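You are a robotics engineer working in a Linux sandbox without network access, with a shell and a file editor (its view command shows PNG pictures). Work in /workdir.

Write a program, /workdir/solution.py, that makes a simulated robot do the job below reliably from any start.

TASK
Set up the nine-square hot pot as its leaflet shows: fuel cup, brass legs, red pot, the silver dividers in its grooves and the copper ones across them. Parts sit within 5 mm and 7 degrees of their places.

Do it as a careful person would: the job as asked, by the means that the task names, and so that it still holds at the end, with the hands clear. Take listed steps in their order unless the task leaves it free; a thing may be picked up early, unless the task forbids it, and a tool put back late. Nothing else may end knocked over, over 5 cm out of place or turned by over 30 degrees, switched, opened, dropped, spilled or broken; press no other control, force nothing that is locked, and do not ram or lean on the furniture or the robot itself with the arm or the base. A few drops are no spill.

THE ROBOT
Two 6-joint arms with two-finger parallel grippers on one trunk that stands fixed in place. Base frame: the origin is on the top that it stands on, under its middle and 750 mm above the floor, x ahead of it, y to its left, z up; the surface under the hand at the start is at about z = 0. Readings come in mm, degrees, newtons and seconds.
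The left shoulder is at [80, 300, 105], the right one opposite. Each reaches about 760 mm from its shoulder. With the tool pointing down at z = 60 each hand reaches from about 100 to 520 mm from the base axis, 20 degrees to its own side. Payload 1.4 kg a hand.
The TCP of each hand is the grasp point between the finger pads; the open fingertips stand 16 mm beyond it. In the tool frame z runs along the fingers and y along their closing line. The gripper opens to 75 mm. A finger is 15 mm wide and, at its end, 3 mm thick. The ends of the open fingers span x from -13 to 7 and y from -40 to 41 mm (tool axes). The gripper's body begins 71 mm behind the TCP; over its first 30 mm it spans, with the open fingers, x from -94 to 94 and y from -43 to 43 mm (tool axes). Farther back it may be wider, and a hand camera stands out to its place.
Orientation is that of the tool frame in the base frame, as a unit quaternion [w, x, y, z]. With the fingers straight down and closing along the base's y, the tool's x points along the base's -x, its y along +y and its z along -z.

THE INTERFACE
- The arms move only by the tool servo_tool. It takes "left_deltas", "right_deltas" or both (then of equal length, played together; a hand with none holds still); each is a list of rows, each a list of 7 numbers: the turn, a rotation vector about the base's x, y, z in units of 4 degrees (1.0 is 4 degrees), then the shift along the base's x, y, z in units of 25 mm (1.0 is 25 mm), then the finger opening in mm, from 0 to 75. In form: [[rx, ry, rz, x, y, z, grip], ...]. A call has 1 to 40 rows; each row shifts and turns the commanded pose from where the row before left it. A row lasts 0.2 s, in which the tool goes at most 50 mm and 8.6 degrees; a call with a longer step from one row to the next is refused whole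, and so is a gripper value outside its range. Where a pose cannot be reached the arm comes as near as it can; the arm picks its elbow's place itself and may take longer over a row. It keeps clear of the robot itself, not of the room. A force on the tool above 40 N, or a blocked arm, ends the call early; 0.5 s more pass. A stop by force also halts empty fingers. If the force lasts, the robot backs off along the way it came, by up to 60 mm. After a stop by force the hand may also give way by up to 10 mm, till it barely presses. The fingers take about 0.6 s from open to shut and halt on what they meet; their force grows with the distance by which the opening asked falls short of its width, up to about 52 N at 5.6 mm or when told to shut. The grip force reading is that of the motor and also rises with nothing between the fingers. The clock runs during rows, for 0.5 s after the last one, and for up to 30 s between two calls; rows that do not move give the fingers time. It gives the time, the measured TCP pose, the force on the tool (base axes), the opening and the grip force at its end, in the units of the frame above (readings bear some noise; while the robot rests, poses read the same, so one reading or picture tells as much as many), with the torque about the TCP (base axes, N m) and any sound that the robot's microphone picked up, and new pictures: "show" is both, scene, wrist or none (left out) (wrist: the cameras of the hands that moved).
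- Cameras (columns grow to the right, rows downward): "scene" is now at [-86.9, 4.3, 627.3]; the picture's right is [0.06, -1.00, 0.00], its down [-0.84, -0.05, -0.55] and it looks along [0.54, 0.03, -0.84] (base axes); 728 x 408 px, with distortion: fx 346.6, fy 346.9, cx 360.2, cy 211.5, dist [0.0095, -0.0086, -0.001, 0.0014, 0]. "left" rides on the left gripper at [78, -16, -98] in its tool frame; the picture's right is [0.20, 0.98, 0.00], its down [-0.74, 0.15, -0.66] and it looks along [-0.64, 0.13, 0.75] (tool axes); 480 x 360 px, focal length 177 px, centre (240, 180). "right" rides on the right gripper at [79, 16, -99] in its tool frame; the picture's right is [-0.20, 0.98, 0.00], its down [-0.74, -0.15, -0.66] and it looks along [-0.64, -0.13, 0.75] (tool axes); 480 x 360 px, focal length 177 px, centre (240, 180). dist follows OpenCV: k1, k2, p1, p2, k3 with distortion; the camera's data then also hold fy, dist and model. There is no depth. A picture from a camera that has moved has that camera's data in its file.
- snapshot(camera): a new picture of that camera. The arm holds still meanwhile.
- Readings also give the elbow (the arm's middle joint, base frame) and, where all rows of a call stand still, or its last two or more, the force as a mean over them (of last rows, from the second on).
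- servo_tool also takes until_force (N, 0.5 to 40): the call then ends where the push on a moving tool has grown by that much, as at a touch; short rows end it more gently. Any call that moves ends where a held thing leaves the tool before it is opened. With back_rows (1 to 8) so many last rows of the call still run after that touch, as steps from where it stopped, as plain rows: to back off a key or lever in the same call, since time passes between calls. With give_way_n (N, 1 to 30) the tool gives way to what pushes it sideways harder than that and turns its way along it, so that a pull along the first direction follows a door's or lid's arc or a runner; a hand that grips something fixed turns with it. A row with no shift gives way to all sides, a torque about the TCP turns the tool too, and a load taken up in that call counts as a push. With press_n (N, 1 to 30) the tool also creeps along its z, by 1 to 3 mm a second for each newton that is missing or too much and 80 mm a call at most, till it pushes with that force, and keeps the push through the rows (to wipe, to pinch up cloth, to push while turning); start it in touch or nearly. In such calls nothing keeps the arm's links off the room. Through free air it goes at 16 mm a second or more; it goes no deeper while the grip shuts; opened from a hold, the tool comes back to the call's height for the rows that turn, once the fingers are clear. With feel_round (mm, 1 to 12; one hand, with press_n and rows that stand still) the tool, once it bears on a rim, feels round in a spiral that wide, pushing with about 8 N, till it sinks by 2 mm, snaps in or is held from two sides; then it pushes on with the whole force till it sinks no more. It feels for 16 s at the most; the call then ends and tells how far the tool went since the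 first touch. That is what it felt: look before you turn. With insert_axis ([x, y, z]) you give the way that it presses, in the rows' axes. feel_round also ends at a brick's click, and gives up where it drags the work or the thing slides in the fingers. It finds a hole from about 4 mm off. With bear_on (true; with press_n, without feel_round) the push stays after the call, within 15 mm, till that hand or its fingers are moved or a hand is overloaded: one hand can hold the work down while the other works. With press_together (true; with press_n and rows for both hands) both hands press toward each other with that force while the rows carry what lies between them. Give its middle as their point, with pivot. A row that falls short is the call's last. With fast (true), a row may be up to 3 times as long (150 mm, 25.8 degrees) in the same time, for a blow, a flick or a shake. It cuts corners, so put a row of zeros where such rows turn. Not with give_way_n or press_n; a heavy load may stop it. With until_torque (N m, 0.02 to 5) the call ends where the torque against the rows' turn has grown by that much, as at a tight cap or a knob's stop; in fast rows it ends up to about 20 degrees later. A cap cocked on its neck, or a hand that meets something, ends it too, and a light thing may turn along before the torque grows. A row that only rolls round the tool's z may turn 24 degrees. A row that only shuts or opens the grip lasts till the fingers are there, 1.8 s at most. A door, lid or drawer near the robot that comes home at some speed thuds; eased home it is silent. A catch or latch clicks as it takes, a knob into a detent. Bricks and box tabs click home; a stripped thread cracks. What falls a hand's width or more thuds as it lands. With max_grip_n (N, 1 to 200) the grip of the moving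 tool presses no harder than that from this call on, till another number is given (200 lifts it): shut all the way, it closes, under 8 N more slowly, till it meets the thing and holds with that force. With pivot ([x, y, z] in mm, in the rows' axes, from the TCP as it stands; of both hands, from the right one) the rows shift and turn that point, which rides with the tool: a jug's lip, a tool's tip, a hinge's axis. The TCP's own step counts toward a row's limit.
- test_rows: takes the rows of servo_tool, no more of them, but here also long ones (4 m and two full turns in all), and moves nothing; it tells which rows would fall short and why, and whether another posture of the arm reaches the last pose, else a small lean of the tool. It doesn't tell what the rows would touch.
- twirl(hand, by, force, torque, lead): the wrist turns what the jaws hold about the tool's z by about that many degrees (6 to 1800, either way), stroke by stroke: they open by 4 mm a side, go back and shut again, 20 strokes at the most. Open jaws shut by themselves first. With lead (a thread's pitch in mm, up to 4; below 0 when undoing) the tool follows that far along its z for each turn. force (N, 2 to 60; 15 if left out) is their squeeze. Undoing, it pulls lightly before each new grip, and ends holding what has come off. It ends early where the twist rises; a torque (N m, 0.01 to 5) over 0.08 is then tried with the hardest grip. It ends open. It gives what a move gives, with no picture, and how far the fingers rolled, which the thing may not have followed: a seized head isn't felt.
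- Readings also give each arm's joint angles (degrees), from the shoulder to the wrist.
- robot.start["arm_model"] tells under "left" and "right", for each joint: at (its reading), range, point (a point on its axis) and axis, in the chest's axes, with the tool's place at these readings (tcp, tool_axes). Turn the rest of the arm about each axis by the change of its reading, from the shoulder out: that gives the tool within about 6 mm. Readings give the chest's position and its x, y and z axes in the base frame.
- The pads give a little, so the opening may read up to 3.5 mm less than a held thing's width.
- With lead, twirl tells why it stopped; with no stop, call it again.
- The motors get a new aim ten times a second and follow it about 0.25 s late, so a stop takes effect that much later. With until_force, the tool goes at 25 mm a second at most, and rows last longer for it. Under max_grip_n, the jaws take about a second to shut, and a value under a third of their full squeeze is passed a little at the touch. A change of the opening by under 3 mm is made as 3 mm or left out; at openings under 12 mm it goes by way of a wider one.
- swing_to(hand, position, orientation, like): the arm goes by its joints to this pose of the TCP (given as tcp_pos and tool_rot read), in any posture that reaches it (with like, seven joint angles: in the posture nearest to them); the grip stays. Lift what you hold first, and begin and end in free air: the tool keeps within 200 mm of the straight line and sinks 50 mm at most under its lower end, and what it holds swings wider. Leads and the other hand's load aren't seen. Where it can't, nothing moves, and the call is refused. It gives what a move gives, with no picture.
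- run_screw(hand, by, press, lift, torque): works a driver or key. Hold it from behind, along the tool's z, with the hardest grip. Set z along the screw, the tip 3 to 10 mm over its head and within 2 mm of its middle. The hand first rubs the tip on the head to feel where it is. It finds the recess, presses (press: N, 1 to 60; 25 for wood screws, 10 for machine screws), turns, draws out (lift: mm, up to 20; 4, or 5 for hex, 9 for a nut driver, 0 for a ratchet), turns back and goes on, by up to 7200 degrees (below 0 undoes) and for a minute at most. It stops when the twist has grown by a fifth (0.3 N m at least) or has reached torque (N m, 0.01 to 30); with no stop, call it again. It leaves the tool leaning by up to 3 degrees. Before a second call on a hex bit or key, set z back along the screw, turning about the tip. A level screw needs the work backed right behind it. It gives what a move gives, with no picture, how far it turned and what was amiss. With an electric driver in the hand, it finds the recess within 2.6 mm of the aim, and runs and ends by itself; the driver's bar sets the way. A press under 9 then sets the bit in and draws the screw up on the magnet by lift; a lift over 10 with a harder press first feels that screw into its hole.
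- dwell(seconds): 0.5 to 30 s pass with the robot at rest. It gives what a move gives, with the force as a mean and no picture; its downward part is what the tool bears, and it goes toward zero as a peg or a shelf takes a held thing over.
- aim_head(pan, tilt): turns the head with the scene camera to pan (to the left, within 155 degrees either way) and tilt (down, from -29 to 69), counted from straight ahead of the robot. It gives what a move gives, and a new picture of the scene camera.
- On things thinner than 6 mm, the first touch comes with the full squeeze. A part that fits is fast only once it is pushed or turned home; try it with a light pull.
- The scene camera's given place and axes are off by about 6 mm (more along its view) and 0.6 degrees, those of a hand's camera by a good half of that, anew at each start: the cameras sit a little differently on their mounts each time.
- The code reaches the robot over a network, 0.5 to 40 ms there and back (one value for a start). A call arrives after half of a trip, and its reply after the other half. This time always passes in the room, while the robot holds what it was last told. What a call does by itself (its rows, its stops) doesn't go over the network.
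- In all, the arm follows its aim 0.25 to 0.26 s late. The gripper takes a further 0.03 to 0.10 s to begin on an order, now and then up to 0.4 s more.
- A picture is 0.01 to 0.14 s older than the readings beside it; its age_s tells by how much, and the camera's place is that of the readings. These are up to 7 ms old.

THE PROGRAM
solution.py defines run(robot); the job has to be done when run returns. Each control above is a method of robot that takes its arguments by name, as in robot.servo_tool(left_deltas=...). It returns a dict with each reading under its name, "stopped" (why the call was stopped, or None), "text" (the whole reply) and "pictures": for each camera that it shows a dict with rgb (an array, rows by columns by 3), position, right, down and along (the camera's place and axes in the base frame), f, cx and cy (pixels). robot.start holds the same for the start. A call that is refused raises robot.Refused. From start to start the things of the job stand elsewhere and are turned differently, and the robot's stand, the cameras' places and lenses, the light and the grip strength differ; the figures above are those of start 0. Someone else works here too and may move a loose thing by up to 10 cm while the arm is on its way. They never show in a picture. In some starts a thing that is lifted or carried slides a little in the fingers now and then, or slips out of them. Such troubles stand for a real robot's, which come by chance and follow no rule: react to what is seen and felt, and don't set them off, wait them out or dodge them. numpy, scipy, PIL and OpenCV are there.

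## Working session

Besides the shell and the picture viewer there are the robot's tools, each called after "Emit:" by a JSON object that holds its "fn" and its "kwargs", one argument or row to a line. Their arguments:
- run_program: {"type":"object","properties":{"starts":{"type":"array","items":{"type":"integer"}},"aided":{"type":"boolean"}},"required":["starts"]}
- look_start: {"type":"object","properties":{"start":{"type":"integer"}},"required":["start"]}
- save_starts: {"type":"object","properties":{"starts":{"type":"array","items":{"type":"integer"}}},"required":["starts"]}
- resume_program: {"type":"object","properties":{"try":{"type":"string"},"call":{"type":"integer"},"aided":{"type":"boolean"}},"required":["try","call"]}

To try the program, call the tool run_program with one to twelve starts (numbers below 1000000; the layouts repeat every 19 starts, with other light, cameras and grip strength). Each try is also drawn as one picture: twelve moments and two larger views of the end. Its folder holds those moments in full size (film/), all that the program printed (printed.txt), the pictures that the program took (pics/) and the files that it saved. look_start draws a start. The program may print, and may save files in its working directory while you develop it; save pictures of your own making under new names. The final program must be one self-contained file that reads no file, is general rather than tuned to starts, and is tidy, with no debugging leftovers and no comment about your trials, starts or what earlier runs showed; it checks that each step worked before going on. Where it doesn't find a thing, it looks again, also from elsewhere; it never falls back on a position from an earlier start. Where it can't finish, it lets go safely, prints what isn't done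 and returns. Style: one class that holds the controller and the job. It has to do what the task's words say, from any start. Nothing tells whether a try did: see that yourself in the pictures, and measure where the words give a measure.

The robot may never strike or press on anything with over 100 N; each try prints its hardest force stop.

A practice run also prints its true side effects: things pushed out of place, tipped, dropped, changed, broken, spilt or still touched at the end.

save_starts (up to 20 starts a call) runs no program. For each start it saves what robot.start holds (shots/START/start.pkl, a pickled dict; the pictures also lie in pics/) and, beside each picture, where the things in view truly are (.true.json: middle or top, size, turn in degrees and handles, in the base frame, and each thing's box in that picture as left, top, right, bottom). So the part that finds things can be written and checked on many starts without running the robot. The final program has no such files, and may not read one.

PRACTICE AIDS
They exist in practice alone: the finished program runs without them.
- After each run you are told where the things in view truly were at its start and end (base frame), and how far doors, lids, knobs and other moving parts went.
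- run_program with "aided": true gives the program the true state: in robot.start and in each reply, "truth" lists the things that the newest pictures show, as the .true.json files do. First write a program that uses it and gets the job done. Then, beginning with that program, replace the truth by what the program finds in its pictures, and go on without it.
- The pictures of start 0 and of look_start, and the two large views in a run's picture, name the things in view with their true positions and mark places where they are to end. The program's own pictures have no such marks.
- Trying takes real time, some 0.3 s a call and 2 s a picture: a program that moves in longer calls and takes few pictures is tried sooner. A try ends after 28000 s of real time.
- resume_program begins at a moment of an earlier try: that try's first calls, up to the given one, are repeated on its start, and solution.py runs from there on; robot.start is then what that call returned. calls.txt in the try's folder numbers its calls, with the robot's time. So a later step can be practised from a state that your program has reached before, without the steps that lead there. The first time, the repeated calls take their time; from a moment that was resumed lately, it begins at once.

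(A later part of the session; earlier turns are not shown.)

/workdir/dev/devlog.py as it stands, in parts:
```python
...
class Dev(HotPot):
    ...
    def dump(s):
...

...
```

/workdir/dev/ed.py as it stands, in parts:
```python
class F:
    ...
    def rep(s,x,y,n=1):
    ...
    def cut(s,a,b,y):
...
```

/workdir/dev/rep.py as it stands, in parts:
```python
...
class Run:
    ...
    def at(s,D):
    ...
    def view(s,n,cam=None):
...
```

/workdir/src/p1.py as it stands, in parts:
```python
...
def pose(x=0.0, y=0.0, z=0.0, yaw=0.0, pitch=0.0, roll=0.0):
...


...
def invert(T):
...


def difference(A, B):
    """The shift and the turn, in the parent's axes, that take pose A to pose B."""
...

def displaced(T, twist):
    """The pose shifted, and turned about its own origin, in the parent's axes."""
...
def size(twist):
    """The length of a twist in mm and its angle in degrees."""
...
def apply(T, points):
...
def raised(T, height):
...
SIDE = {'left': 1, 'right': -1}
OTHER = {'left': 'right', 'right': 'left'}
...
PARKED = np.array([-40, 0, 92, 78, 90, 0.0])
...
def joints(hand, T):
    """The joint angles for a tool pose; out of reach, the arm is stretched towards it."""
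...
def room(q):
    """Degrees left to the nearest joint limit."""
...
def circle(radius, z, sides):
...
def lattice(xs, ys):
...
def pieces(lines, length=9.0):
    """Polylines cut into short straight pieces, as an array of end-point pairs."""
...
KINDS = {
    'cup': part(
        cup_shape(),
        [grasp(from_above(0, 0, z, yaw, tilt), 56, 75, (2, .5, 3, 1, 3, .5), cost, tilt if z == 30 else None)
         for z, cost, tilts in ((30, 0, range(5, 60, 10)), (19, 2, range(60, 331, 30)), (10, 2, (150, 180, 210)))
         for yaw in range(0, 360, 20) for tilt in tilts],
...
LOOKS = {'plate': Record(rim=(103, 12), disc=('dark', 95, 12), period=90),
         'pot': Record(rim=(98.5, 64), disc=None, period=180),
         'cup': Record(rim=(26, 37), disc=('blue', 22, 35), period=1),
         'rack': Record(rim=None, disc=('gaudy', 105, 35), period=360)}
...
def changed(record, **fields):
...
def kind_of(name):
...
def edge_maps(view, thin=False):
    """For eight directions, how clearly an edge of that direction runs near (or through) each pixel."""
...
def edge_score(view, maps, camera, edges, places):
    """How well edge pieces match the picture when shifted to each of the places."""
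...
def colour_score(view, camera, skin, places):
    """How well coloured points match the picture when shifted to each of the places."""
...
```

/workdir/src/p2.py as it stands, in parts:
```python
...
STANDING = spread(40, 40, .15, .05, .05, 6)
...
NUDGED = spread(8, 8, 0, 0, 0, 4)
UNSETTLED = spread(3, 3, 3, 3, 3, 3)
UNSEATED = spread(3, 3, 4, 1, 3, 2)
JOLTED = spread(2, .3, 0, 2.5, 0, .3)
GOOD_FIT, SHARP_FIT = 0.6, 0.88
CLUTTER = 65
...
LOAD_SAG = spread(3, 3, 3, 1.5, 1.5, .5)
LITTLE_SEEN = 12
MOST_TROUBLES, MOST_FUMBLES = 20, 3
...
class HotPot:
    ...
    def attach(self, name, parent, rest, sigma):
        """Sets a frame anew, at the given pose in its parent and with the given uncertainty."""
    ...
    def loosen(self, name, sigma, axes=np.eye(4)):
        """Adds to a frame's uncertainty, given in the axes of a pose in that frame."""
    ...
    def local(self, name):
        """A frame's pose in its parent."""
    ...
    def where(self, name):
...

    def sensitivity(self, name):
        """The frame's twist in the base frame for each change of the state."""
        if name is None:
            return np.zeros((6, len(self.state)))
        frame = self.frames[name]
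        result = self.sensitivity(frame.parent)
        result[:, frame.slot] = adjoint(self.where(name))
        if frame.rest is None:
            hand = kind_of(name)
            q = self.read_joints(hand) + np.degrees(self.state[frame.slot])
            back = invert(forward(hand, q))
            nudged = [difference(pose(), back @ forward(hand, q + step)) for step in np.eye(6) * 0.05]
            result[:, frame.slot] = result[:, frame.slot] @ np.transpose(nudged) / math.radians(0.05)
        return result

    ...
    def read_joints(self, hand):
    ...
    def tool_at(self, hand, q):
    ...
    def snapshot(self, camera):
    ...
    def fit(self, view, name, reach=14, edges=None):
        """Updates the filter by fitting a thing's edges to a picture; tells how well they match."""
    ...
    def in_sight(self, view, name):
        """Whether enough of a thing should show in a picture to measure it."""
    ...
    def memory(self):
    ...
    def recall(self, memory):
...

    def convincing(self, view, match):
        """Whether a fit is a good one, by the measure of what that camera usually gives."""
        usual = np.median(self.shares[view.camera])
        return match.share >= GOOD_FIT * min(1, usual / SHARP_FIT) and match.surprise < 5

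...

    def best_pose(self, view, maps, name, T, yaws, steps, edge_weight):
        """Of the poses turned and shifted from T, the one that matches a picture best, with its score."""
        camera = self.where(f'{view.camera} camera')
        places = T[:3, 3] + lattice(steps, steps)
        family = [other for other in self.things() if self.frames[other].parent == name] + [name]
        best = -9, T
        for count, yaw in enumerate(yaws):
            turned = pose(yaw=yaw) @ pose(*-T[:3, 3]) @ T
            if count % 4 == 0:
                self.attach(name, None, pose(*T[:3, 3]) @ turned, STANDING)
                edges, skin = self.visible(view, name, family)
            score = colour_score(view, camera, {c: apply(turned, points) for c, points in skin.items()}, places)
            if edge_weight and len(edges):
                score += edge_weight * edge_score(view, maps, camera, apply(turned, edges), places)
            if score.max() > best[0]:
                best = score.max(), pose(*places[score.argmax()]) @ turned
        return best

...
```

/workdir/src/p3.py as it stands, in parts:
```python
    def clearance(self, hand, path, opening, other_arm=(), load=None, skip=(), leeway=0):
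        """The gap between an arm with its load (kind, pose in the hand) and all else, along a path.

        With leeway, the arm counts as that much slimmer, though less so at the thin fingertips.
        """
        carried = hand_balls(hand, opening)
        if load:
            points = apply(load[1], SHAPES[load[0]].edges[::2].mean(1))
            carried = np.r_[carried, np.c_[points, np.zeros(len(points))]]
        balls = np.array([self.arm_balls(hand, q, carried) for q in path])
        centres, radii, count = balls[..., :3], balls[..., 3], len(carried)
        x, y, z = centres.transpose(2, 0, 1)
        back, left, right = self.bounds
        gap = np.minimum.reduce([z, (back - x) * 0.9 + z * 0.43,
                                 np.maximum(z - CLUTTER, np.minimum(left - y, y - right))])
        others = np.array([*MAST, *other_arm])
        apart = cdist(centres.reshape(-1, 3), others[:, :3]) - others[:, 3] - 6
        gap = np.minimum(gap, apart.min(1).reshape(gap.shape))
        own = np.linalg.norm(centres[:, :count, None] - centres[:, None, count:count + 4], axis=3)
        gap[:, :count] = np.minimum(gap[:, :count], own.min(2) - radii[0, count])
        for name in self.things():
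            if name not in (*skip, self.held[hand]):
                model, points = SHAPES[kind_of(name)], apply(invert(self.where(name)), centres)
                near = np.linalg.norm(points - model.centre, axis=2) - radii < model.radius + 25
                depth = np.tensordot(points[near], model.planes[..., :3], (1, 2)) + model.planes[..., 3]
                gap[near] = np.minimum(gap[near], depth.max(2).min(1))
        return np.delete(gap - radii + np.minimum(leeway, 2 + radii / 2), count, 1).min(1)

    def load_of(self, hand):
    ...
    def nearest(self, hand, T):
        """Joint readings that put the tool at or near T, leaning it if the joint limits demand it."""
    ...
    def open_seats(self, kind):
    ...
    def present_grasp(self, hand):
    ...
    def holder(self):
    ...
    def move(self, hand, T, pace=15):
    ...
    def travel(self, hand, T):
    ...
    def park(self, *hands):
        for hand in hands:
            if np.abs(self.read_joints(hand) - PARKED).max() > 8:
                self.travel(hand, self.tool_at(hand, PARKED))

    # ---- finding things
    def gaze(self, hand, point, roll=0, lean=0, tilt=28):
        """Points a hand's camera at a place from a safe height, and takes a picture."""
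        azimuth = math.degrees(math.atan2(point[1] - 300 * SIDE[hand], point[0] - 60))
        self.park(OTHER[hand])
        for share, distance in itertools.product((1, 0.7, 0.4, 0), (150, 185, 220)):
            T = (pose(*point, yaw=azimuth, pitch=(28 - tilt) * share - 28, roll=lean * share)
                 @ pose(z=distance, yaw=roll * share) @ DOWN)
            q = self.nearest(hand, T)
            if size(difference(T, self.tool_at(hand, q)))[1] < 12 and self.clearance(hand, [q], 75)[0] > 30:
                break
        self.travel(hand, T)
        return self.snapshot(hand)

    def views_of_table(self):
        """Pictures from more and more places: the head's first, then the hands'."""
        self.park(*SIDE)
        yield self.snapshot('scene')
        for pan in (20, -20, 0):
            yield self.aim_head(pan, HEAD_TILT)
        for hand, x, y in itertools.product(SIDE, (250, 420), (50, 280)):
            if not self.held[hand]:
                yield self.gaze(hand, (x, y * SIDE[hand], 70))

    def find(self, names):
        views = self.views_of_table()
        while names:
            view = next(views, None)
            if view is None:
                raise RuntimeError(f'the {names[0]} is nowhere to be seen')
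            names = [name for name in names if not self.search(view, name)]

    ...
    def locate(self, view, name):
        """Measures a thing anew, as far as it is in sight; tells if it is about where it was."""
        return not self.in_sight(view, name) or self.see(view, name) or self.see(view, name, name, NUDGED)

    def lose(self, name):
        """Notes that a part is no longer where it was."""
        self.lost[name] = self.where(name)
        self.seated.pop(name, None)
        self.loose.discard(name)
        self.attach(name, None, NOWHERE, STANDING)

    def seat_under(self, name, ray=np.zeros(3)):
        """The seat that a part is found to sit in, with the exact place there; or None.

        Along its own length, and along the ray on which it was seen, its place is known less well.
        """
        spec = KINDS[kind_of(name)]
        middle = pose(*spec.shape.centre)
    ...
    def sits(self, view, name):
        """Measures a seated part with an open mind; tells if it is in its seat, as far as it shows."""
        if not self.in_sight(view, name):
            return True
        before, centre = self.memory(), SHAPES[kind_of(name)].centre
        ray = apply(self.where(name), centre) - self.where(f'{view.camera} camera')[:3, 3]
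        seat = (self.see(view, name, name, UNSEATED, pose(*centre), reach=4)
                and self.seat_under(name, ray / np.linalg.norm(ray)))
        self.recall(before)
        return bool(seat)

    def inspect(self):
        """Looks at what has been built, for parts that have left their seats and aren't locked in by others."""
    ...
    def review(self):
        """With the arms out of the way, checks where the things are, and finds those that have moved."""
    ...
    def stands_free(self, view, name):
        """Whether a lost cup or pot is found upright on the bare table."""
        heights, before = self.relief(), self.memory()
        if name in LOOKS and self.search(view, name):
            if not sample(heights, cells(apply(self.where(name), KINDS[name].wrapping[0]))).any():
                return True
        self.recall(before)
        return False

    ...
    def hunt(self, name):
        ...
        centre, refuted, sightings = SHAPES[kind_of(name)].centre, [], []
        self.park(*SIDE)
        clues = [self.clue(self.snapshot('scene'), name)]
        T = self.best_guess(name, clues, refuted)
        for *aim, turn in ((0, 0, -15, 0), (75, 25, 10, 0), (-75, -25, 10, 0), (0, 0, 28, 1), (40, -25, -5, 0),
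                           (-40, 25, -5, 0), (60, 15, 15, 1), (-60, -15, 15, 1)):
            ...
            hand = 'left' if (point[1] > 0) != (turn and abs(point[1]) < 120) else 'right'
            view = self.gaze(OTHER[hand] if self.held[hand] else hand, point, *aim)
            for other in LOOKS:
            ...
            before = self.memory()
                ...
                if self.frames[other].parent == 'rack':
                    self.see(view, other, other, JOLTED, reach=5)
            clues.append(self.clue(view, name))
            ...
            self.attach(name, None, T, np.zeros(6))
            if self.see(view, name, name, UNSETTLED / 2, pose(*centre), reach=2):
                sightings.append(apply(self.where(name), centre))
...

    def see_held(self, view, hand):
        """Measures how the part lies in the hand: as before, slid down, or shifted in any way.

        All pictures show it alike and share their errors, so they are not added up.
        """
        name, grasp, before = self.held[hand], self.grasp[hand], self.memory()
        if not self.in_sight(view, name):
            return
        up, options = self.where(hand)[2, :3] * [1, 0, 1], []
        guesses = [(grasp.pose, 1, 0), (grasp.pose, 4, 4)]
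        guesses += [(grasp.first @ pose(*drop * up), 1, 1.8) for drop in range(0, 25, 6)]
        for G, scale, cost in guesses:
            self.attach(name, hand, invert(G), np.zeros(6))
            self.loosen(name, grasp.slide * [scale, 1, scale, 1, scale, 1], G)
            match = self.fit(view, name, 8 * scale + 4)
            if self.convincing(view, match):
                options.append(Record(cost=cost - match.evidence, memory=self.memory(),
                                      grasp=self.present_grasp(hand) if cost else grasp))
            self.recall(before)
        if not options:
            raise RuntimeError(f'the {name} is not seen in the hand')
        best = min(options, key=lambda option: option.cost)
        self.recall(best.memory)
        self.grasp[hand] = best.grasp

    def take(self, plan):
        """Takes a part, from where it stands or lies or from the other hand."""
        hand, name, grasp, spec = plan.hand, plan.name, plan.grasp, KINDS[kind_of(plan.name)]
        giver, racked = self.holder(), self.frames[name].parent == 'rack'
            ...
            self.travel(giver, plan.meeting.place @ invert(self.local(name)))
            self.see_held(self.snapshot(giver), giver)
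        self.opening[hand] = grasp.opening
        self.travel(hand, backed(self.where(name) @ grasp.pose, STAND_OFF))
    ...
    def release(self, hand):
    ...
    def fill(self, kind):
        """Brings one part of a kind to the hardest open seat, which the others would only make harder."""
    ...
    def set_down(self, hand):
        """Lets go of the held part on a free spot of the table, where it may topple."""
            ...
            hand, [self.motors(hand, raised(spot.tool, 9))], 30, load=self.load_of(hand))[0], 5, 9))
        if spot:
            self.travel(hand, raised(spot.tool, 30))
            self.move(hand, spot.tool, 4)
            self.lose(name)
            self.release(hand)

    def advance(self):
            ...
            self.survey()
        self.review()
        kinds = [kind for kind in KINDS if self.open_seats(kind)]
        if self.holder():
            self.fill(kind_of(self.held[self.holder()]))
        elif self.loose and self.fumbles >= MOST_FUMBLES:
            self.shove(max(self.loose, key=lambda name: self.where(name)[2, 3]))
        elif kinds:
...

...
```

View /workdir/dev/a.png

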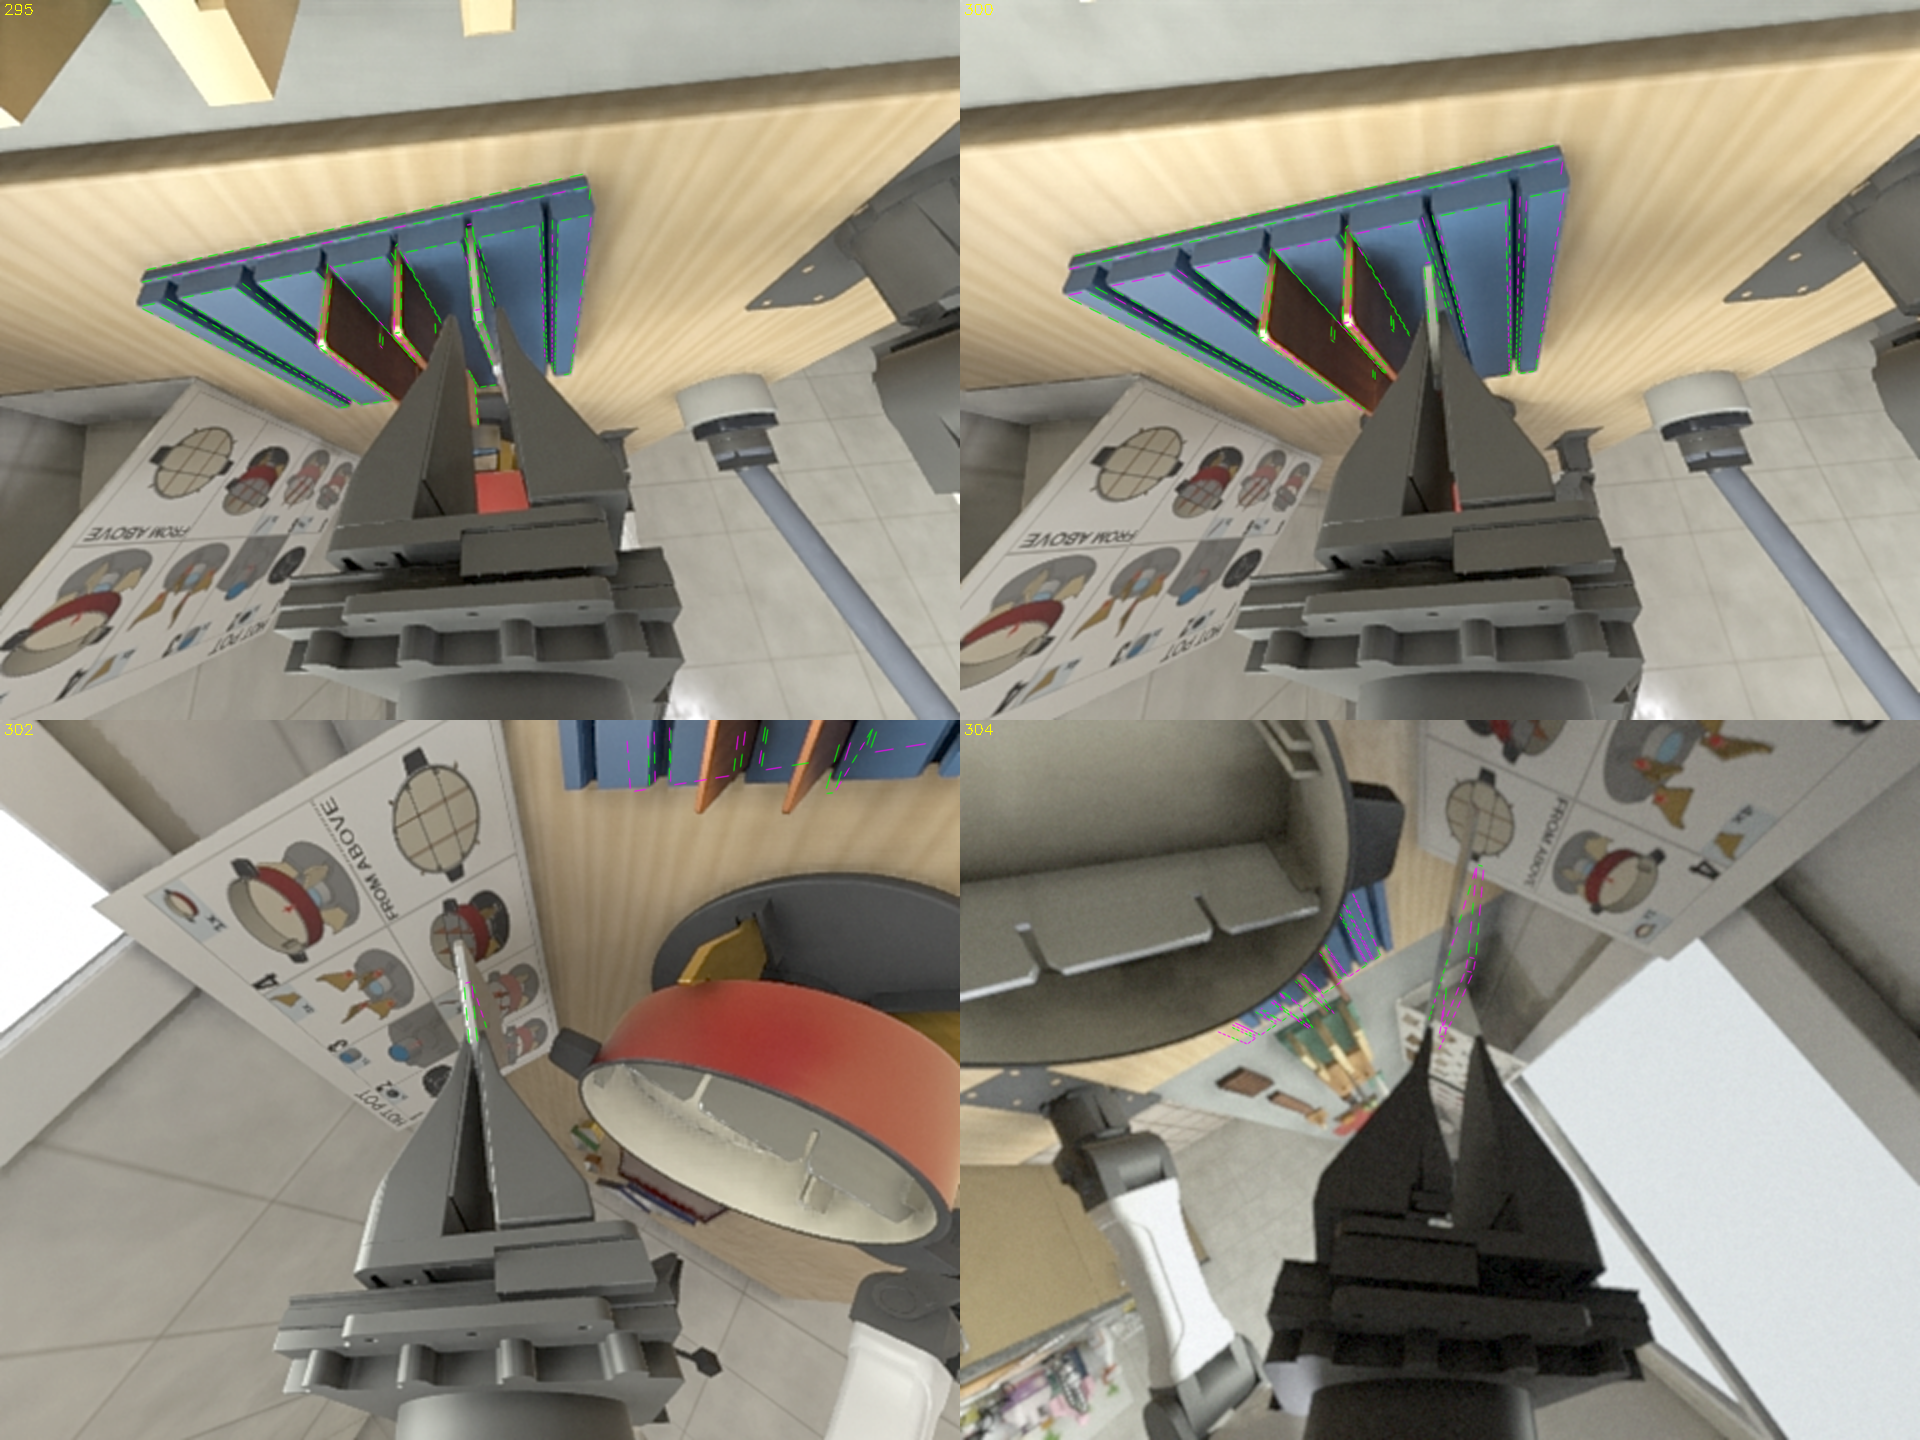

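```bash
cd /workdir && cat > dev/t48.py <<'E'
import sys; sys.path.insert(0,'/workdir/dev')
from rep import *
R=Run('023_start50')
snap={e['pic']:e for e in R.log if e['kind']=='snap'}
J=R.at(snap[300]['before']);rows=R.calls[301][2]['right_deltas']
T=J.command['right'];back=invert(J.where('rack'))
print('grasp',invert(J.local('silver 2')).round(2))
for r in rows:
    T=displaced(T,np.r_[np.array(r[3:6])*25,np.radians(np.array(r[:3])*4)])
    q=joints('right',T);W=J.tool_at('right',q)@J.local('silver 2')
    c=apply(back@W,np.array([[88,0,0],[-88,0,0.]]))
    print(T[:3,3],c[0],c[1],J.clearance('right',[q],3,load=J.load_of('right')),room(q).round(1))
print(R.calls[301][3]['text'][:1500])
E
python dev/t48.py
```

```text
grasp [[ 0.9 -0.  -0.4 81.6]
 [-0.  -1.   0.  -0. ]
 [-0.4  0.  -0.9 34.3]
 [ 0.   0.   0.   1. ]]
[ 302.  -317.1   79. ] [ 85.8 -56.7  44.4] [-90.2 -56.8  45. ] [21.] 8.5
[ 302.  -317.1   86.7] [ 85.8 -56.7  52.1] [-90.2 -56.9  52.7] [21.6] 8.4
[ 302.  -317.1   98.8] [ 85.8 -56.7  64.2] [-90.2 -56.8  64.8] [23.6] 8.4
[ 301.9 -317.2  114.8] [ 85.7 -56.7  80.2] [-90.2 -56.9  80.7] [29.7] 7.0
[ 301.9 -317.2  134. ] [ 85.8 -56.6  99.3] [-90.2 -56.7  99.7] [39.3] 2.8
[ 302.2 -317.3  155.8] [ 86.8 -53.4 120.6] [-89.1 -53.4 116.1] [46.4] 2.5
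[ 301.9 -317.3  179.6] [ 87.8 -50.3 144.3] [-87.9 -49.6 134.2] [45.6] 2.5
[ 321.5 -307.6  189.3] [ 82.3 -27.6 154.1] [-93.1 -26.  139.9] [45.5] 6.8
[ 341.8 -293.   197.1] [ 72.   -3.8 161.9] [-103.1    0.6  144.4] [45.5] 12.2
[ 359.8 -274.9  204.5] [ 58.   18.1 169.4] [-116.7   26.8  149.7] [35.1] 18.1
[ 374.7 -254.4  211.6] [ 41.1  37.3 176.5] [-133.2   51.6  156.1] [27.1] 24.0
[ 386.1 -232.8  218. ] [ 22.4  53.1 182.9] [-151.2   73.8  163.3] [23.] 29.6
[ 394.3 -211.   223.9] [  3.1  65.6 188.9] [-169.9   92.9  171.4] [24.3] 34.7
[ 399.6 -190.5  229. ] [-15.7  74.9 194.2] [-187.8  108.6  179.7] [27.3] 39.2
[ 402.4 -172.   233.4] [-32.9  81.5 198.7] [-204.1  121.   187.9] [35.3] 42.9
[ 403.6 -156.5  236.9] [-47.6  85.7 202.3] [-217.7  130.1  195.1] [42.4] 45.8
[ 403.8 -144.6  239.5] [-58.9  88.2 205.1] [-228.2  136.4  201. ] [47.1] 47.9
[ 403.6 -137.1  241.2] [-66.3  89.5 206.8] [-234.8  140.1  204.9] [47.5] 49.2
[ 403.4 -134.4  241.8] [-68.9  89.9 207.4] [-237.2  141.3  206.3] [47.6] 49.6
[ 403.4 -134.4  241.8] [-68.9  89.9 207.4] [-237.2  141.3  206.3] [47.6] 49.6
[ 403.4 -134.4  241.8] [-68.9  89.9 207.4] [-237.2  141.3  206.3] [47.6] 49.6
t: 559.7
left_tcp_pos: [262.6, 471.7, 175.0]
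left_tool_rot: [0.08, -0.34, 0.936, 0.033]
left_ft_force: [0.4, 0.3, 0.8]
left_mean force: [0.63, 0.5, 0.35]
left_moment: [0.06, 0.03, 0.01]
left_gripper_width: 16.4
left_finger_force: 0.0
left_joint angles: [-40.0, 0.1, 0.0, 92.2, 77.8, 90.4, -0.2]
left_elbow: [76.1, 313.1, 368.9]
right_tcp_pos: [398.5, -135.9, 239.1]
right_tool_rot: [-0.385, 0.645, -0.645, 0.142]
right_ft_force: [0.8, 0.1, 0.5]
right_mean force: [1.29, 0.9, 0.9]
right_moment: [-0.07, 0.06, 0.03]
right_gripper_width: 2.0
right_finger_force: 53.8
right_joint angles: [34.9, -11.8, 0.0, 104.4, 39.5, 97.5, -58.5]
right_elbow: [32.0, -319.1, 362.8]
right joints allow a turn about the tool's z of: [180.0, -60.0]
chest position: [0.0, 0.1, 104.9]
chest axes: [[1.0, 0.0, 0.0], [0.0, 1.0, 0.0], [0.0, 0.0, 1.0]]
head pan, tilt: [-0.1, 58.0]
```

```bash
cd /workdir && cat > dev/t49.py <<'E'
# as-is shares by camera and thing, after the survey
import sys,glob,gc; sys.path.insert(0,'/workdir/dev')
from rep import *
rows=[]
for d in sorted(glob.glob('runs/022_*')+glob.glob('runs/023_*')+glob.glob('runs/013_*')):
    R=Run(os.path.basename(d));t0=next(i for i,e in enumerate(R.log) if e['kind']=='review');seen=set();step=None
    for e in R.log[t0:]:
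        if e['kind'] not in('fit','snap','guess'): step=e['kind']
        if e['kind']=='fit' and e['name'] in LOOKS and (e['pic'],e['name']) not in seen and not e['before']['held'].get('left')==e['name'] and e['before']['held'].get('right')!=e['name'] and step!='hunt':
            seen.add((e['pic'],e['name']));u=np.median(e['before'].get('shares',{}).get(e['camera'],[.88]))
            rows.append((os.path.basename(d),e['pic'],e['camera']=='scene',e['name'],e['r']['share'],e['r']['evidence'],u,step))
    del R;gc.collect()
pickle.dump(rows,open('dev/t49.pkl','wb'))
for sc in (1,0):
  for n in LOOKS:
    a=np.array([r[4] for r in rows if r[2]==sc and r[3]==n and 'start50' not in r[0]]);print('scene' if sc else 'wrist',n,len(a),(100*np.percentile(a,[0,1,5,25,50,75])).round())
for r in rows:
    if r[4]<.68 and 'start50' not in r[0]: print(r[0],r[1],r[2],r[3],round(r[4],2),round(r[5],1),round(r[6],2),r[7])
E
time python dev/t49.py | head -90
```

```text
Traceback (most recent call last):
  File "/workdir/dev/t49.py", line 11, in <module>
    rows.append((os.path.basename(d),e['pic'],e['camera']=='scene',e['name'],e['r']['share'],e['r']['evidence'],u,step))
                                                                                             ~~~~~~^^^^^^^^^^^^
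KeyError: 'evidence'

real	0m0.747s
user	0m0.480s
sys	0m0.234s
```

```bash
cd /workdir && sed -i "s/e\['r'\]\['evidence'\]/e['r'].get('evidence',0)/" dev/t49.py && time python dev/t49.py | head -90
```

```text
scene plate 360 [69. 76. 82. 86. 89. 91.]
scene pot 204 [31. 83. 85. 88. 90. 92.]
scene cup 33 [84. 84. 85. 90. 93. 96.]
scene rack 360 [74. 75. 77. 81. 85. 88.]
wrist plate 753 [59. 64. 69. 78. 87. 92.]
wrist pot 544 [67. 72. 78. 86. 91. 93.]
wrist cup 99 [64. 65. 70. 85. 91. 95.]
wrist rack 504 [64. 69. 76. 87. 92. 94.]
013_start21 96 False rack 0.66 0 0.79 take
013_start21 197 False plate 0.66 0 0.79 line_up
013_start21 507 False plate 0.67 0 0.78 line_up
013_start21 512 False plate 0.67 0 0.78 line_up
013_start21 533 False plate 0.67 0 0.78 line_up
013_start21 646 False plate 0.62 0 0.77 line_up
013_start21 650 False plate 0.59 0 0.77 line_up
013_start21 660 False plate 0.67 0 0.77 line_up
013_start21 714 False plate 0.66 0 0.77 line_up
013_start21 728 False plate 0.67 0 0.77 line_up
013_start21 761 False rack 0.64 0 0.76 take
013_start21 775 False plate 0.65 0 0.76 line_up
013_start21 784 False plate 0.66 0 0.76 line_up
013_start21 798 False plate 0.67 0 0.76 line_up
013_start21 812 False plate 0.59 0 0.76 line_up
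013_start21 824 False plate 0.64 0 0.76 line_up
013_start21 829 False plate 0.68 0 0.76 line_up
013_start21 837 False plate 0.66 0 0.76 line_up
013_start21 842 False plate 0.68 0 0.76 line_up
013_start32 38 False cup 0.65 0 0.77 take
013_start35 98 False rack 0.67 0 0.84 take
013_start35 164 False plate 0.66 0 0.84 line_up
013_start35 167 False plate 0.63 0 0.84 line_up
013_start37 66 True pot 0.43 0 0.9 review
022_start57 38 False cup 0.68 13.1 0.77 take
022_start57 277 False pot 0.67 30.2 0.8 release
023_start52 159 False plate 0.67 19.9 0.81 line_up
023_start52 163 False plate 0.68 18.0 0.81 line_up
023_start52 172 False plate 0.62 15.5 0.81 release
023_start52 313 False pot 0.68 31.1 0.81 line_up
023_start54 65 True pot 0.31 -15.8 0.86 review
023_start54 145 False plate 0.62 20.9 0.8 line_up
023_start54 171 False plate 0.63 26.0 0.8 line_up
023_start54 176 False plate 0.66 23.8 0.79 line_up
023_start54 179 False plate 0.59 21.1 0.79 line_up
023_start54 189 False plate 0.65 23.3 0.79 release
023_start55 39 False cup 0.64 18.4 0.75 take
023_start56 202 False plate 0.64 2.7 0.79 line_up
023_start56 216 False plate 0.64 2.3 0.79 release
023_start56 267 False pot 0.67 27.7 0.79 release
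real	0m4.335s
user	0m2.532s
sys	0m1.685s
```

```bash
cd /workdir && cat dev/ed.py dev/mk.py && cat > /tmp/e1.py <<'E'
import sys; sys.path.insert(0,'/workdir/dev')
from ed import *
with F('p2.py') as f:
    f.rep("GOOD_FIT, SHARP_FIT = 0.6, 0.88","GOOD_FIT, CLEAR_FIT, SHARP_FIT = 0.6, 0.8, 0.88")
    f.cut("    def convincing(self, view, match):","    def best_pose(",'''    def convincing(self, view, match, share=GOOD_FIT):
        """Whether a fit is a good one, by the measure of what that camera usually gives."""
        usual = np.median(self.shares[view.camera])
        return match.share >= share * min(1, usual / SHARP_FIT) and match.surprise < 5

    def trial(self, view, name, doubt=np.zeros(6), axes=np.eye(4), reach=14, start=None, cost=0):
        """Fits a thing with some added doubt, or from a new pose in its parent, and sets the result aside."""
        before = self.memory()
        if start is not None:
            self.attach(name, self.frames[name].parent, start, np.zeros(6))
        self.loosen(name, doubt, axes)
        match = self.fit(view, name, reach)
        match.cost, match.memory = cost - match.evidence, self.memory()
        self.recall(before)
        return match

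    def adopt(self, view, *trials):
        """Keeps the best of some trial fits, and gives it; None if none convinces."""
        best = min((match for match in trials if self.convincing(view, match)),
                   key=lambda match: match.cost, default=None)
        if best:
            self.shares[view.camera].append(best.share)
            self.recall(best.memory)
        return best

    def see(self, view, name, *doubt, reach=14):
        """Measures a thing in a picture; keeps the result only if it convinces."""
        return self.adopt(view, self.trial(view, name, *doubt, reach=reach))

    def search(self, view, name):
        """A trial fit for a thing that may stand anywhere on the table."""
        looks, camera, maps = LOOKS[name], self.where(f'{view.camera} camera'), edge_maps(view)
        places = lattice(range(110, 580, 4), range(-520, 521, 4))
        score = np.zeros(len(places))
        if looks.rim:
            rim = pieces([circle(*looks.rim, 32)], 30)
            score += 3 * np.concatenate([edge_score(view, maps, camera, rim, chunk)
                                         for chunk in np.array_split(places, 8)])
        if looks.disc:
            colour, radius, height = looks.disc
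            for scale, factor in ((0.4, 0.4), (0.8, 0.6), (1.6, -0.6)):
                score += factor * colour_score(view, camera, {colour: circle(scale * radius, height, 12)}, places)
        before, guesses, old = self.memory(), [], self.where(name)
        heading = math.degrees(math.atan2(old[1, 0], old[0, 0]))
        turn = min(looks.period, 180 if self.surveyed else 360) // 2
        for _ in range(3):
            centre = places[score.argmax()]
            score[np.linalg.norm(places - centre, axis=1) < (40 if looks.rim else 90)] = -9
            guess, yaws = pose(*centre, heading), range(-turn, turn + 1, 3)
            if not looks.rim:
                guess = self.best_pose(view, maps, name, guess, yaws[::2], range(-90, 91, 9), 0)[1]
                yaws = range(-9, 10, 2)
            guesses.append(self.best_pose(view, maps, name, guess, yaws, range(-8, 9, 2), 3))
        match = self.trial(view, name, STANDING, reach=2, start=max(guesses, key=lambda guess: guess[0])[1],
                           cost=MOVE_COST)
        self.recall(before)
        return match

''')
    f.rep("LITTLE_SEEN = 12","LITTLE_SEEN, MOVE_COST = 12, 7")
with F('p3.py') as f:
    f.rep("""            if name not in (*skip, self.held[hand]):
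""","""            if name not in skip and hand not in self.ancestors(name):
""")
    f.rep("""            if np.abs(self.read_joints(hand) - PARKED).max() > 8:
                self.travel(hand, self.tool_at(hand, PARKED))
""","""            T = raised(self.tool_at(hand, PARKED), 100 if self.held[hand] else 0)
            if np.abs(self.read_joints(hand) - self.nearest(hand, T)).max() > 8:
                self.travel(hand, T)
""")
    f.rep('''        """Points a hand's camera at a place from a safe height, and takes a picture."""
''','''        """Points a hand's camera, or the free hand's, at a place from a safe height, and takes a picture."""
        hand = OTHER[hand] if self.held[hand] else hand
''')
    f.rep("""            if not self.held[hand]:
                yield self.gaze(hand, (x, y * SIDE[hand], 70))
""","""            if not self.held[hand]:
                yield self.gaze(hand, (x, y * SIDE[hand], 70))
""")
    f.rep("names = [name for name in names if not self.search(view, name)]","names = [name for name in names if not self.adopt(view, self.search(view, name))]")
    f.rep('''        """Measures a thing anew, as far as it is in sight; tells if it is about where it was."""
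        return not self.in_sight(view, name) or self.see(view, name) or self.see(view, name, name, NUDGED)
''','''        """Measures a thing anew, as far as it is in sight; tells if it is about where it was.

        Like edges may fit in part after it has moved, so a fit that isn't clear has to beat others.
        """
        if not self.in_sight(view, name):
            return True
        T, trials = self.where(name), [self.trial(view, name)]
        if not self.convincing(view, trials[0], CLEAR_FIT):
            trials.append(self.trial(view, name, NUDGED, cost=MOVE_COST))
            if name == 'pot':
                trials += [self.trial(view, name, NUDGED, start=self.local(name) @ pose(yaw=yaw), cost=MOVE_COST)
                           for yaw in (14, -14)]
            if name in LOOKS and self.frames[name].parent is None:
                trials.append(self.search(view, name))
        return self.adopt(view, *trials)
''')
    f.rep("T, trials = self.where(name), [self.trial(view, name)]","trials = [self.trial(view, name)]")
    f.rep("self.see(view, name, name, UNSEATED, pose(*centre), reach=4)","self.see(view, name, UNSEATED, pose(*centre), reach=4)")
    f.rep("if name in LOOKS and self.search(view, name):","if name in LOOKS and self.adopt(view, self.search(view, name)):")
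    f.rep("view = self.gaze(OTHER[hand] if self.held[hand] else hand, point, *aim)","view = self.gaze(hand, point, *aim)")
    f.rep("self.see(view, other, other, JOLTED, reach=5)","self.see(view, other, JOLTED, reach=5)")
    f.rep("self.see(view, name, name, UNSETTLED / 2, pose(*centre), reach=2)","self.see(view, name, UNSETTLED / 2, pose(*centre), reach=2)")
    f.cut("    def see_held(self, view, hand):","    def take(self, plan):",'''    def see_held(self, view, hand):
        """Measures how the part lies in the hand: as before, slid down, shifted or turned. Tells if it shows.

        All pictures show it alike and share their errors, so they are not added up.
        """
        name, grasp = self.held[hand], self.grasp[hand]
        if not self.in_sight(view, name):
            return False

        def trial(G, scale, cost):
            return self.trial(view, name, grasp.slide * [scale, 1, scale, 1, scale, 1], G, 8 * scale + 4,
                              invert(G), cost)

        up = self.where(hand)[2, :3] * [1, 0, 1]
        trials = [trial(grasp.pose, 1, 0), trial(grasp.pose, 4, 4)]
        trials += [trial(grasp.first @ pose(*drop * up), 1, 1.8) for drop in range(0, 25, 6)]
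        if not any(self.convincing(view, match, CLEAR_FIT) for match in trials):
            trials += [trial(grasp.pose @ pose(pitch=turn), 4, MOVE_COST) for turn in (-60, -40, -20, 20, 40, 60)]
        best = self.adopt(view, *trials)
        if not best:
            raise RuntimeError(f'the {name} is not seen in the hand')
        if best is not trials[0]:
            self.grasp[hand] = self.present_grasp(hand)
        if size(difference(grasp.pose, self.grasp[hand].pose))[1] > 12:
            raise RuntimeError(f'the {name} has turned in the fingers')
        return True

''')
    f.rep("""            self.see_held(self.snapshot(giver), giver)
""","""            if not self.see_held(self.snapshot(giver), giver):
                self.see_held(self.snapshot('scene'), giver)
""")
    f.rep("""        if spot:
            self.travel(hand, raised(spot.tool, 30))
            self.move(hand, spot.tool, 4)
            self.lose(name)
            self.release(hand)
""","""        if not spot:
            raise RuntimeError(f'there is no room to set the {name} down')
        self.travel(hand, raised(spot.tool, 30))
        self.move(hand, spot.tool, 4)
        self.lose(name)
        self.release(hand)
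        self.fumbles = 0
""")
    f.rep("""        self.review()
        kinds = [kind for kind in KINDS if self.open_seats(kind)]
        if self.holder():
            self.fill(kind_of(self.held[self.holder()]))
        elif self.loose and self.fumbles >= MOST_FUMBLES:
""","""        if self.fumbles > 1 and self.seated and not self.lost:
            self.inspect()
        self.review()
        kinds, hand = [kind for kind in KINDS if self.open_seats(kind)], self.holder()
        if hand and kind_of(self.held[hand]) != kinds[0]:
            self.set_down(hand)
        elif self.loose and not hand and self.fumbles >= MOST_FUMBLES:
""")
with F('p2.py') as f:
    f.rep("""    def sensitivity(self, name):""","""    def ancestors(self, name):
        parent = self.frames[name].parent
        return [parent, *self.ancestors(parent)] if parent else []

    def sensitivity(self, name):""")
E
python /tmp/e1.py && grep -n "self.see(\|self.search(" src/*.py
```

```text
class F:
    def __init__(s,p): s.p='/workdir/src/'+p;s.t=open(s.p).read()
    def rep(s,x,y,n=1):
        assert s.t.count(x)==n,(s.t.count(x),x);s.t=s.t.replace(x,y);return s
    def cut(s,a,b,y):
        i=s.t.index(a);j=s.t.index(b,i+1) if b else len(s.t);s.t=s.t[:i]+y+s.t[j:];return s
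    def __enter__(s): return s
    def __exit__(s,e,*a):
        if e is None: open(s.p,'w').write(s.t)
import sys
t=''.join(open(f'/workdir/src/p{i}.py').read() for i in (1,2,3))
if 'dev' in sys.argv:
    t+="\nTRACED='survey inspect find take place line_up lower recover review hunt lose release set_down shove'.split()\n"+open('/workdir/dev/devlog.py').read()
    for a in sys.argv[2:]: t+='\n'+open(a).read()
open('/workdir/solution.py','w').write(t)
compile(t,'solution.py','exec');print(len(t.splitlines()),'lines')
src/p3.py:391:            names = [name for name in names if not self.adopt(view, self.search(view, name))]
src/p3.py:420:                if self.see(view, name):
src/p3.py:423:                            self.see(view, other)
src/p3.py:448:                trials.append(self.search(view, name))
src/p3.py:481:        seat = (self.see(view, name, UNSEATED, pose(*centre), reach=4)
src/p3.py:523:        if name in LOOKS and self.adopt(view, self.search(view, name)):
src/p3.py:654:                self.see(view, other, reach=5)
src/p3.py:658:                    self.see(view, other, JOLTED, reach=5)
src/p3.py:663:            if self.see(view, name, UNSETTLED / 2, pose(*centre), reach=2):
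src/p3.py:834:            self.see(view, name)
```

```bash
cd /workdir && cat > /tmp/e2.py <<'E'
import sys; sys.path.insert(0,'/workdir/dev')
from ed import *
with F('p3.py') as f:
    f.rep("        trials = [self.trial(view, name)]\n","        T, trials = self.where(name), [self.trial(view, name)]\n")
    f.rep("            if name == 'pot':\n                trials +=","            if name in ('plate', 'pot'):\n                trials +=")
    f.rep("            if name in LOOKS and self.frames[name].parent is None:\n","            if name == 'rack':\n")
    f.rep("        return self.adopt(view, *trials)\n","        return self.adopt(view, *trials) and max(size(difference(T, self.where(name)))) < 25\n")
E
python /tmp/e2.py
cat > dev/t50.py <<'E'
# replay locate on logged pictures: as logged (false adoptions), and with the model displaced (recoveries)
import sys,glob,gc,time; sys.path.insert(0,'/workdir/dev')
from rep import *
rng=np.random.default_rng(1);mode=sys.argv[1]
for d in sys.argv[2:]:
    R=Run(os.path.basename(d));t0=next(i for i,e in enumerate(R.log) if e['kind']=='review');seen=set();step=None;n=0;c0=time.process_time();out=[]
    for e in R.log[t0:]:
        if e['kind'] not in('fit','snap','guess'): step=e['kind']
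        if e['kind']!='fit' or (e['pic'],e['name']) in seen or step in('hunt','find'): continue
        name=e['name'];seen.add((e['pic'],name));J=R.at(e['before'])
        if name in J.held.values() and J.held.get(e['camera'])==name: continue
        if name in J.seated and name!='pot': continue
        if mode=='asis':
            if J.convincing(Record(camera=e['camera']),Record(**e['r']),CLEAR_FIT+.02): continue
            v=R.view(e['pic']);A=J.where(name);ok=J.locate(v,name);n+=1;dd=size(difference(R.at(e['after']).where(name) if 0 else A,J.where(name)))
            if not ok or dd[0]>5 or dd[1]>2: print(d,e['pic'],e['camera'],name,step,round(e['r']['share'],2),'->',bool(ok),np.round(dd,1))
        elif name==mode and rng.random()<.4 and (name!='pot' or 'pot' in J.seated):
            v=R.view(e['pic']);true=J.where(name);fr=J.frames[name]
            if name=='rack': D=pose(rng.normal()*12,rng.choice([-1,1])*rng.uniform(15,60),0,rng.normal()*4)
            else: D=pose(*rng.normal(size=2),0,rng.choice([-1,1])*rng.uniform(6,25))
            if not J.in_sight(v,name): continue
            J.frames[name]=changed(fr,rest=fr.rest@D);M=J.memory()
            old=J.see(v,name) or J.see(v,name,NUDGED);do=size(difference(true,J.where(name)));J.recall(M)
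            ok=J.locate(v,name);dd=size(difference(true,J.where(name)))
            f=lambda ok,dd:'right' if dd[0]<6 and dd[1]<3 else 'WRONG' if ok else 'lost'
            out.append((e['camera']=='scene',f(old,do),f(ok,dd)))
    import collections
    print(d,n,dict(collections.Counter(out)),round(time.process_time()-c0),flush=True);del R;gc.collect()
E
(python dev/t50.py asis runs/022_* runs/013_start21 > /tmp/a1.txt 2>&1 &  python dev/t50.py asis runs/023_* > /tmp/a2.txt 2>&1; wait); cat /tmp/a1.txt /tmp/a2.txt | cut -c1-150 | head -150
```

```text
runs/022_start44 7 {} 4
runs/022_start45 2 {} 0
runs/022_start46 6 {} 4
runs/022_start47 8 {} 4
runs/022_start57 14 {} 5
runs/022_start58 2 {} 5
runs/022_start59 5 {} 3
runs/022_start60 16 {} 39
runs/022_start61 8 {} 5
runs/022_start62 7 {} 6
runs/013_start21 82 {} 24
runs/023_start48 19 {} 25
runs/023_start49 6 {} 4
runs/023_start50 304 left silver 2 take 0.58 -> True [9.9 3.6]
runs/023_start50 308 left silver 2 take 0.44 -> True [20.   1.4]
runs/023_start50 316 scene rack review 0.62 -> False [32.   6.6]
runs/023_start50 334 scene rack review 0.62 -> False [32.   6.5]
runs/023_start50 346 scene rack review 0.62 -> False [32.1  6.4]
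runs/023_start50 365 scene rack review 0.61 -> False [32.1  6.4]
runs/023_start50 403 left pot line_up 0.72 -> True [2.9 9.4]
runs/023_start50 422 left pot release 0.75 -> True [0.9 9.3]
runs/023_start50 424 scene rack review 0.61 -> False [32.1  6.3]
runs/023_start50 426 right rack take 0.33 -> True [10.7  5.9]
runs/023_start50 426 right copper 1 take 0.97 -> True [1.6 4.4]
runs/023_start50 436 right pot line_up 0.67 -> True [1. 9.]
runs/023_start50 441 right pot line_up 0.66 -> True [0.7 9.2]
runs/023_start50 446 right pot line_up 0.65 -> True [1.1 9.5]
runs/023_start50 454 right pot line_up 0.67 -> True [0.6 9.1]
runs/023_start50 459 right pot line_up 0.67 -> True [0.6 8.9]
runs/023_start50 465 right pot line_up 0.7 -> True [0.5 8.7]
runs/023_start50 470 right pot line_up 0.64 -> True [0.4 8.5]
runs/023_start50 480 right pot line_up 0.72 -> True [0.9 6.3]
runs/023_start50 485 right pot line_up 0.66 -> True [0.8 6.1]
runs/023_start50 488 right pot line_up 0.7 -> True [0.3 6.2]
runs/023_start50 493 right pot line_up 0.71 -> True [0.3 6.3]
runs/023_start50 498 right pot line_up 0.69 -> True [1.3 6.3]
runs/023_start50 507 right pot line_up 0.69 -> True [0.6 6.1]
runs/023_start50 509 right pot line_up 0.64 -> True [1.7 6.3]
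runs/023_start50 514 right pot line_up 0.66 -> True [0.8 6.2]
runs/023_start50 527 right pot line_up 0.72 -> True [0.5 6.1]
runs/023_start50 532 right pot line_up 0.65 -> True [0.1 6.2]
runs/023_start50 541 right pot line_up 0.71 -> True [0.3 6.2]
runs/023_start50 546 right pot line_up 0.69 -> True [1.2 6.4]
runs/023_start50 551 right pot line_up 0.68 -> True [0.5 6.4]
runs/023_start50 561 right pot line_up 0.68 -> True [0.3 6.1]
runs/023_start50 565 right pot line_up 0.6 -> True [1.  6.1]
runs/023_start50 567 right pot line_up 0.59 -> True [1.  6.3]
runs/023_start50 69 {} 43
runs/023_start51 14 {} 8
runs/023_start52 19 {} 7
runs/023_start53 12 {} 9
runs/023_start54 65 scene pot review 0.31 -> False [0. 0.]
runs/023_start54 19 {} 13
runs/023_start55 18 {} 20
runs/023_start56 19 {} 17
runs/023_start63 4 {} 2
runs/023_start64 9 {} 4
runs/023_start65 5 {} 3
```

```bash
cd /workdir && (python dev/t50.py rack runs/022_start{44,45,57,60} runs/013_start21 runs/023_start52 > /tmp/a1.txt 2>&1 &  python dev/t50.py pot runs/022_start{44,45,57,60} runs/013_start21 runs/023_start5{2,4,5,6} > /tmp/a2.txt 2>&1; wait); cat /tmp/a1.txt /tmp/a2.txt | cut -c1-330
```

```text
runs/022_start44 0 {(False, 'WRONG', 'right'): 4, (True, 'WRONG', 'right'): 2, (False, 'lost', 'right'): 1, (True, 'lost', 'right'): 1, (False, 'right', 'right'): 1} 27
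runs/022_start45 0 {(True, 'WRONG', 'right'): 3, (False, 'WRONG', 'right'): 3, (False, 'right', 'right'): 4, (False, 'lost', 'lost'): 1, (True, 'right', 'right'): 1} 36
runs/022_start57 0 {(True, 'WRONG', 'right'): 2, (False, 'right', 'right'): 2, (False, 'lost', 'right'): 2, (False, 'lost', 'lost'): 1, (True, 'right', 'right'): 2} 23
runs/022_start60 0 {(True, 'lost', 'right'): 3, (False, 'right', 'right'): 2, (False, 'WRONG', 'right'): 1, (True, 'right', 'right'): 2, (False, 'lost', 'right'): 2, (True, 'WRONG', 'right'): 1, (False, 'lost', 'lost'): 1} 32
runs/013_start21 0 {(True, 'WRONG', 'right'): 5, (False, 'lost', 'right'): 1, (False, 'WRONG', 'right'): 4, (False, 'right', 'right'): 1, (True, 'right', 'right'): 1} 37
runs/023_start52 0 {(True, 'WRONG', 'right'): 4, (False, 'lost', 'right'): 2, (True, 'lost', 'right'): 1, (False, 'lost', 'lost'): 3, (False, 'WRONG', 'right'): 1, (True, 'WRONG', 'lost'): 1} 33
runs/022_start44 0 {(False, 'WRONG', 'WRONG'): 1, (False, 'WRONG', 'right'): 3, (False, 'right', 'right'): 1} 3
runs/022_start45 0 {(False, 'WRONG', 'WRONG'): 2, (False, 'WRONG', 'right'): 4} 3
runs/022_start57 0 {(False, 'WRONG', 'WRONG'): 2, (False, 'WRONG', 'right'): 5} 4
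runs/022_start60 0 {(False, 'WRONG', 'WRONG'): 2, (False, 'WRONG', 'right'): 5} 3
runs/013_start21 0 {} 0
runs/023_start52 0 {(False, 'WRONG', 'WRONG'): 1, (False, 'WRONG', 'right'): 3} 2
runs/023_start54 0 {(False, 'right', 'right'): 1, (False, 'WRONG', 'WRONG'): 1, (False, 'WRONG', 'right'): 7} 4
runs/023_start55 0 {(False, 'WRONG', 'right'): 5, (False, 'right', 'right'): 1} 3
runs/023_start56 0 {(False, 'WRONG', 'right'): 4, (False, 'WRONG', 'WRONG'): 2} 3
```

```bash
cd /workdir && cat > /tmp/e3.py <<'E'
import sys; sys.path.insert(0,'/workdir/dev')
from ed import *
with F('p3.py') as f:
    f.cut("        Like edges may fit in part","    def lose(self, name):",'''        A turned pot or a shifted rack still fits in part, so such fits have to beat those of other guesses.
        """
        if not self.in_sight(view, name):
            return True
        T, trials = self.where(name), [self.trial(view, name)]
        doubtful = not self.convincing(view, trials[0], CLEAR_FIT)
        if doubtful or name == 'pot':
            trials.append(self.trial(view, name, NUDGED, cost=MOVE_COST))
            trials += [self.trial(view, name, NUDGED, start=self.local(name) @ pose(yaw=yaw), cost=MOVE_COST)
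                       for yaw in (14, -14) if name in ('plate', 'pot')]
        if doubtful and name == 'rack':
            trials.append(self.search(view, name))
        return self.adopt(view, *trials) and max(size(difference(T, self.where(name)))) < 25

''')
E
python /tmp/e3.py
sed -i "s/if J.convincing(Record(camera=e\['camera'\]),Record(\*\*e\['r'\]),CLEAR_FIT+.02): continue/if name!='pot': continue/" dev/t50.py
(python dev/t50.py asis runs/022_* runs/013_start21 > /tmp/a1.txt 2>&1 &  python dev/t50.py asis runs/023_start{48,49,51,52,53,54,55,56,63,64,65} > /tmp/a2.txt 2>&1; wait); cat /tmp/a1.txt /tmp/a2.txt | cut -c1-150 | head -60;  python dev/t50.py pot runs/022_start{44,45,57,60} runs/023_start5{2,4,5,6}
```

```text
runs/022_start44 23 {} 10
runs/022_start45 23 {} 10
runs/022_start46 24 {} 10
runs/022_start47 22 {} 9
runs/022_start57 22 {} 9
runs/022_start58 24 {} 10
runs/022_start59 23 {} 9
runs/022_start60 22 {} 9
runs/022_start61 24 {} 11
runs/022_start62 23 {} 10
runs/013_start21 17 {} 7
runs/023_start48 25 {} 10
runs/023_start49 24 {} 10
runs/023_start51 23 {} 10
runs/023_start52 22 {} 9
runs/023_start53 27 {} 11
runs/023_start54 65 scene pot review 0.31 -> False [0. 0.]
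runs/023_start54 23 {} 9
runs/023_start55 23 {} 9
runs/023_start56 22 {} 9
runs/023_start63 23 {} 10
runs/023_start64 22 {} 9
runs/023_start65 24 {} 10
runs/022_start44 0 {(False, 'WRONG', 'right'): 4, (False, 'lost', 'right'): 1} 2
runs/022_start45 0 {(False, 'WRONG', 'right'): 6} 3
runs/022_start57 0 {(False, 'WRONG', 'right'): 7} 4
runs/022_start60 0 {(False, 'WRONG', 'right'): 7} 4
runs/023_start52 0 {(False, 'WRONG', 'right'): 5} 3
runs/023_start54 0 {(False, 'WRONG', 'right'): 5} 3
runs/023_start55 0 {(False, 'right', 'right'): 1, (False, 'WRONG', 'right'): 5} 3
runs/023_start56 0 {(False, 'WRONG', 'right'): 9} 6
```

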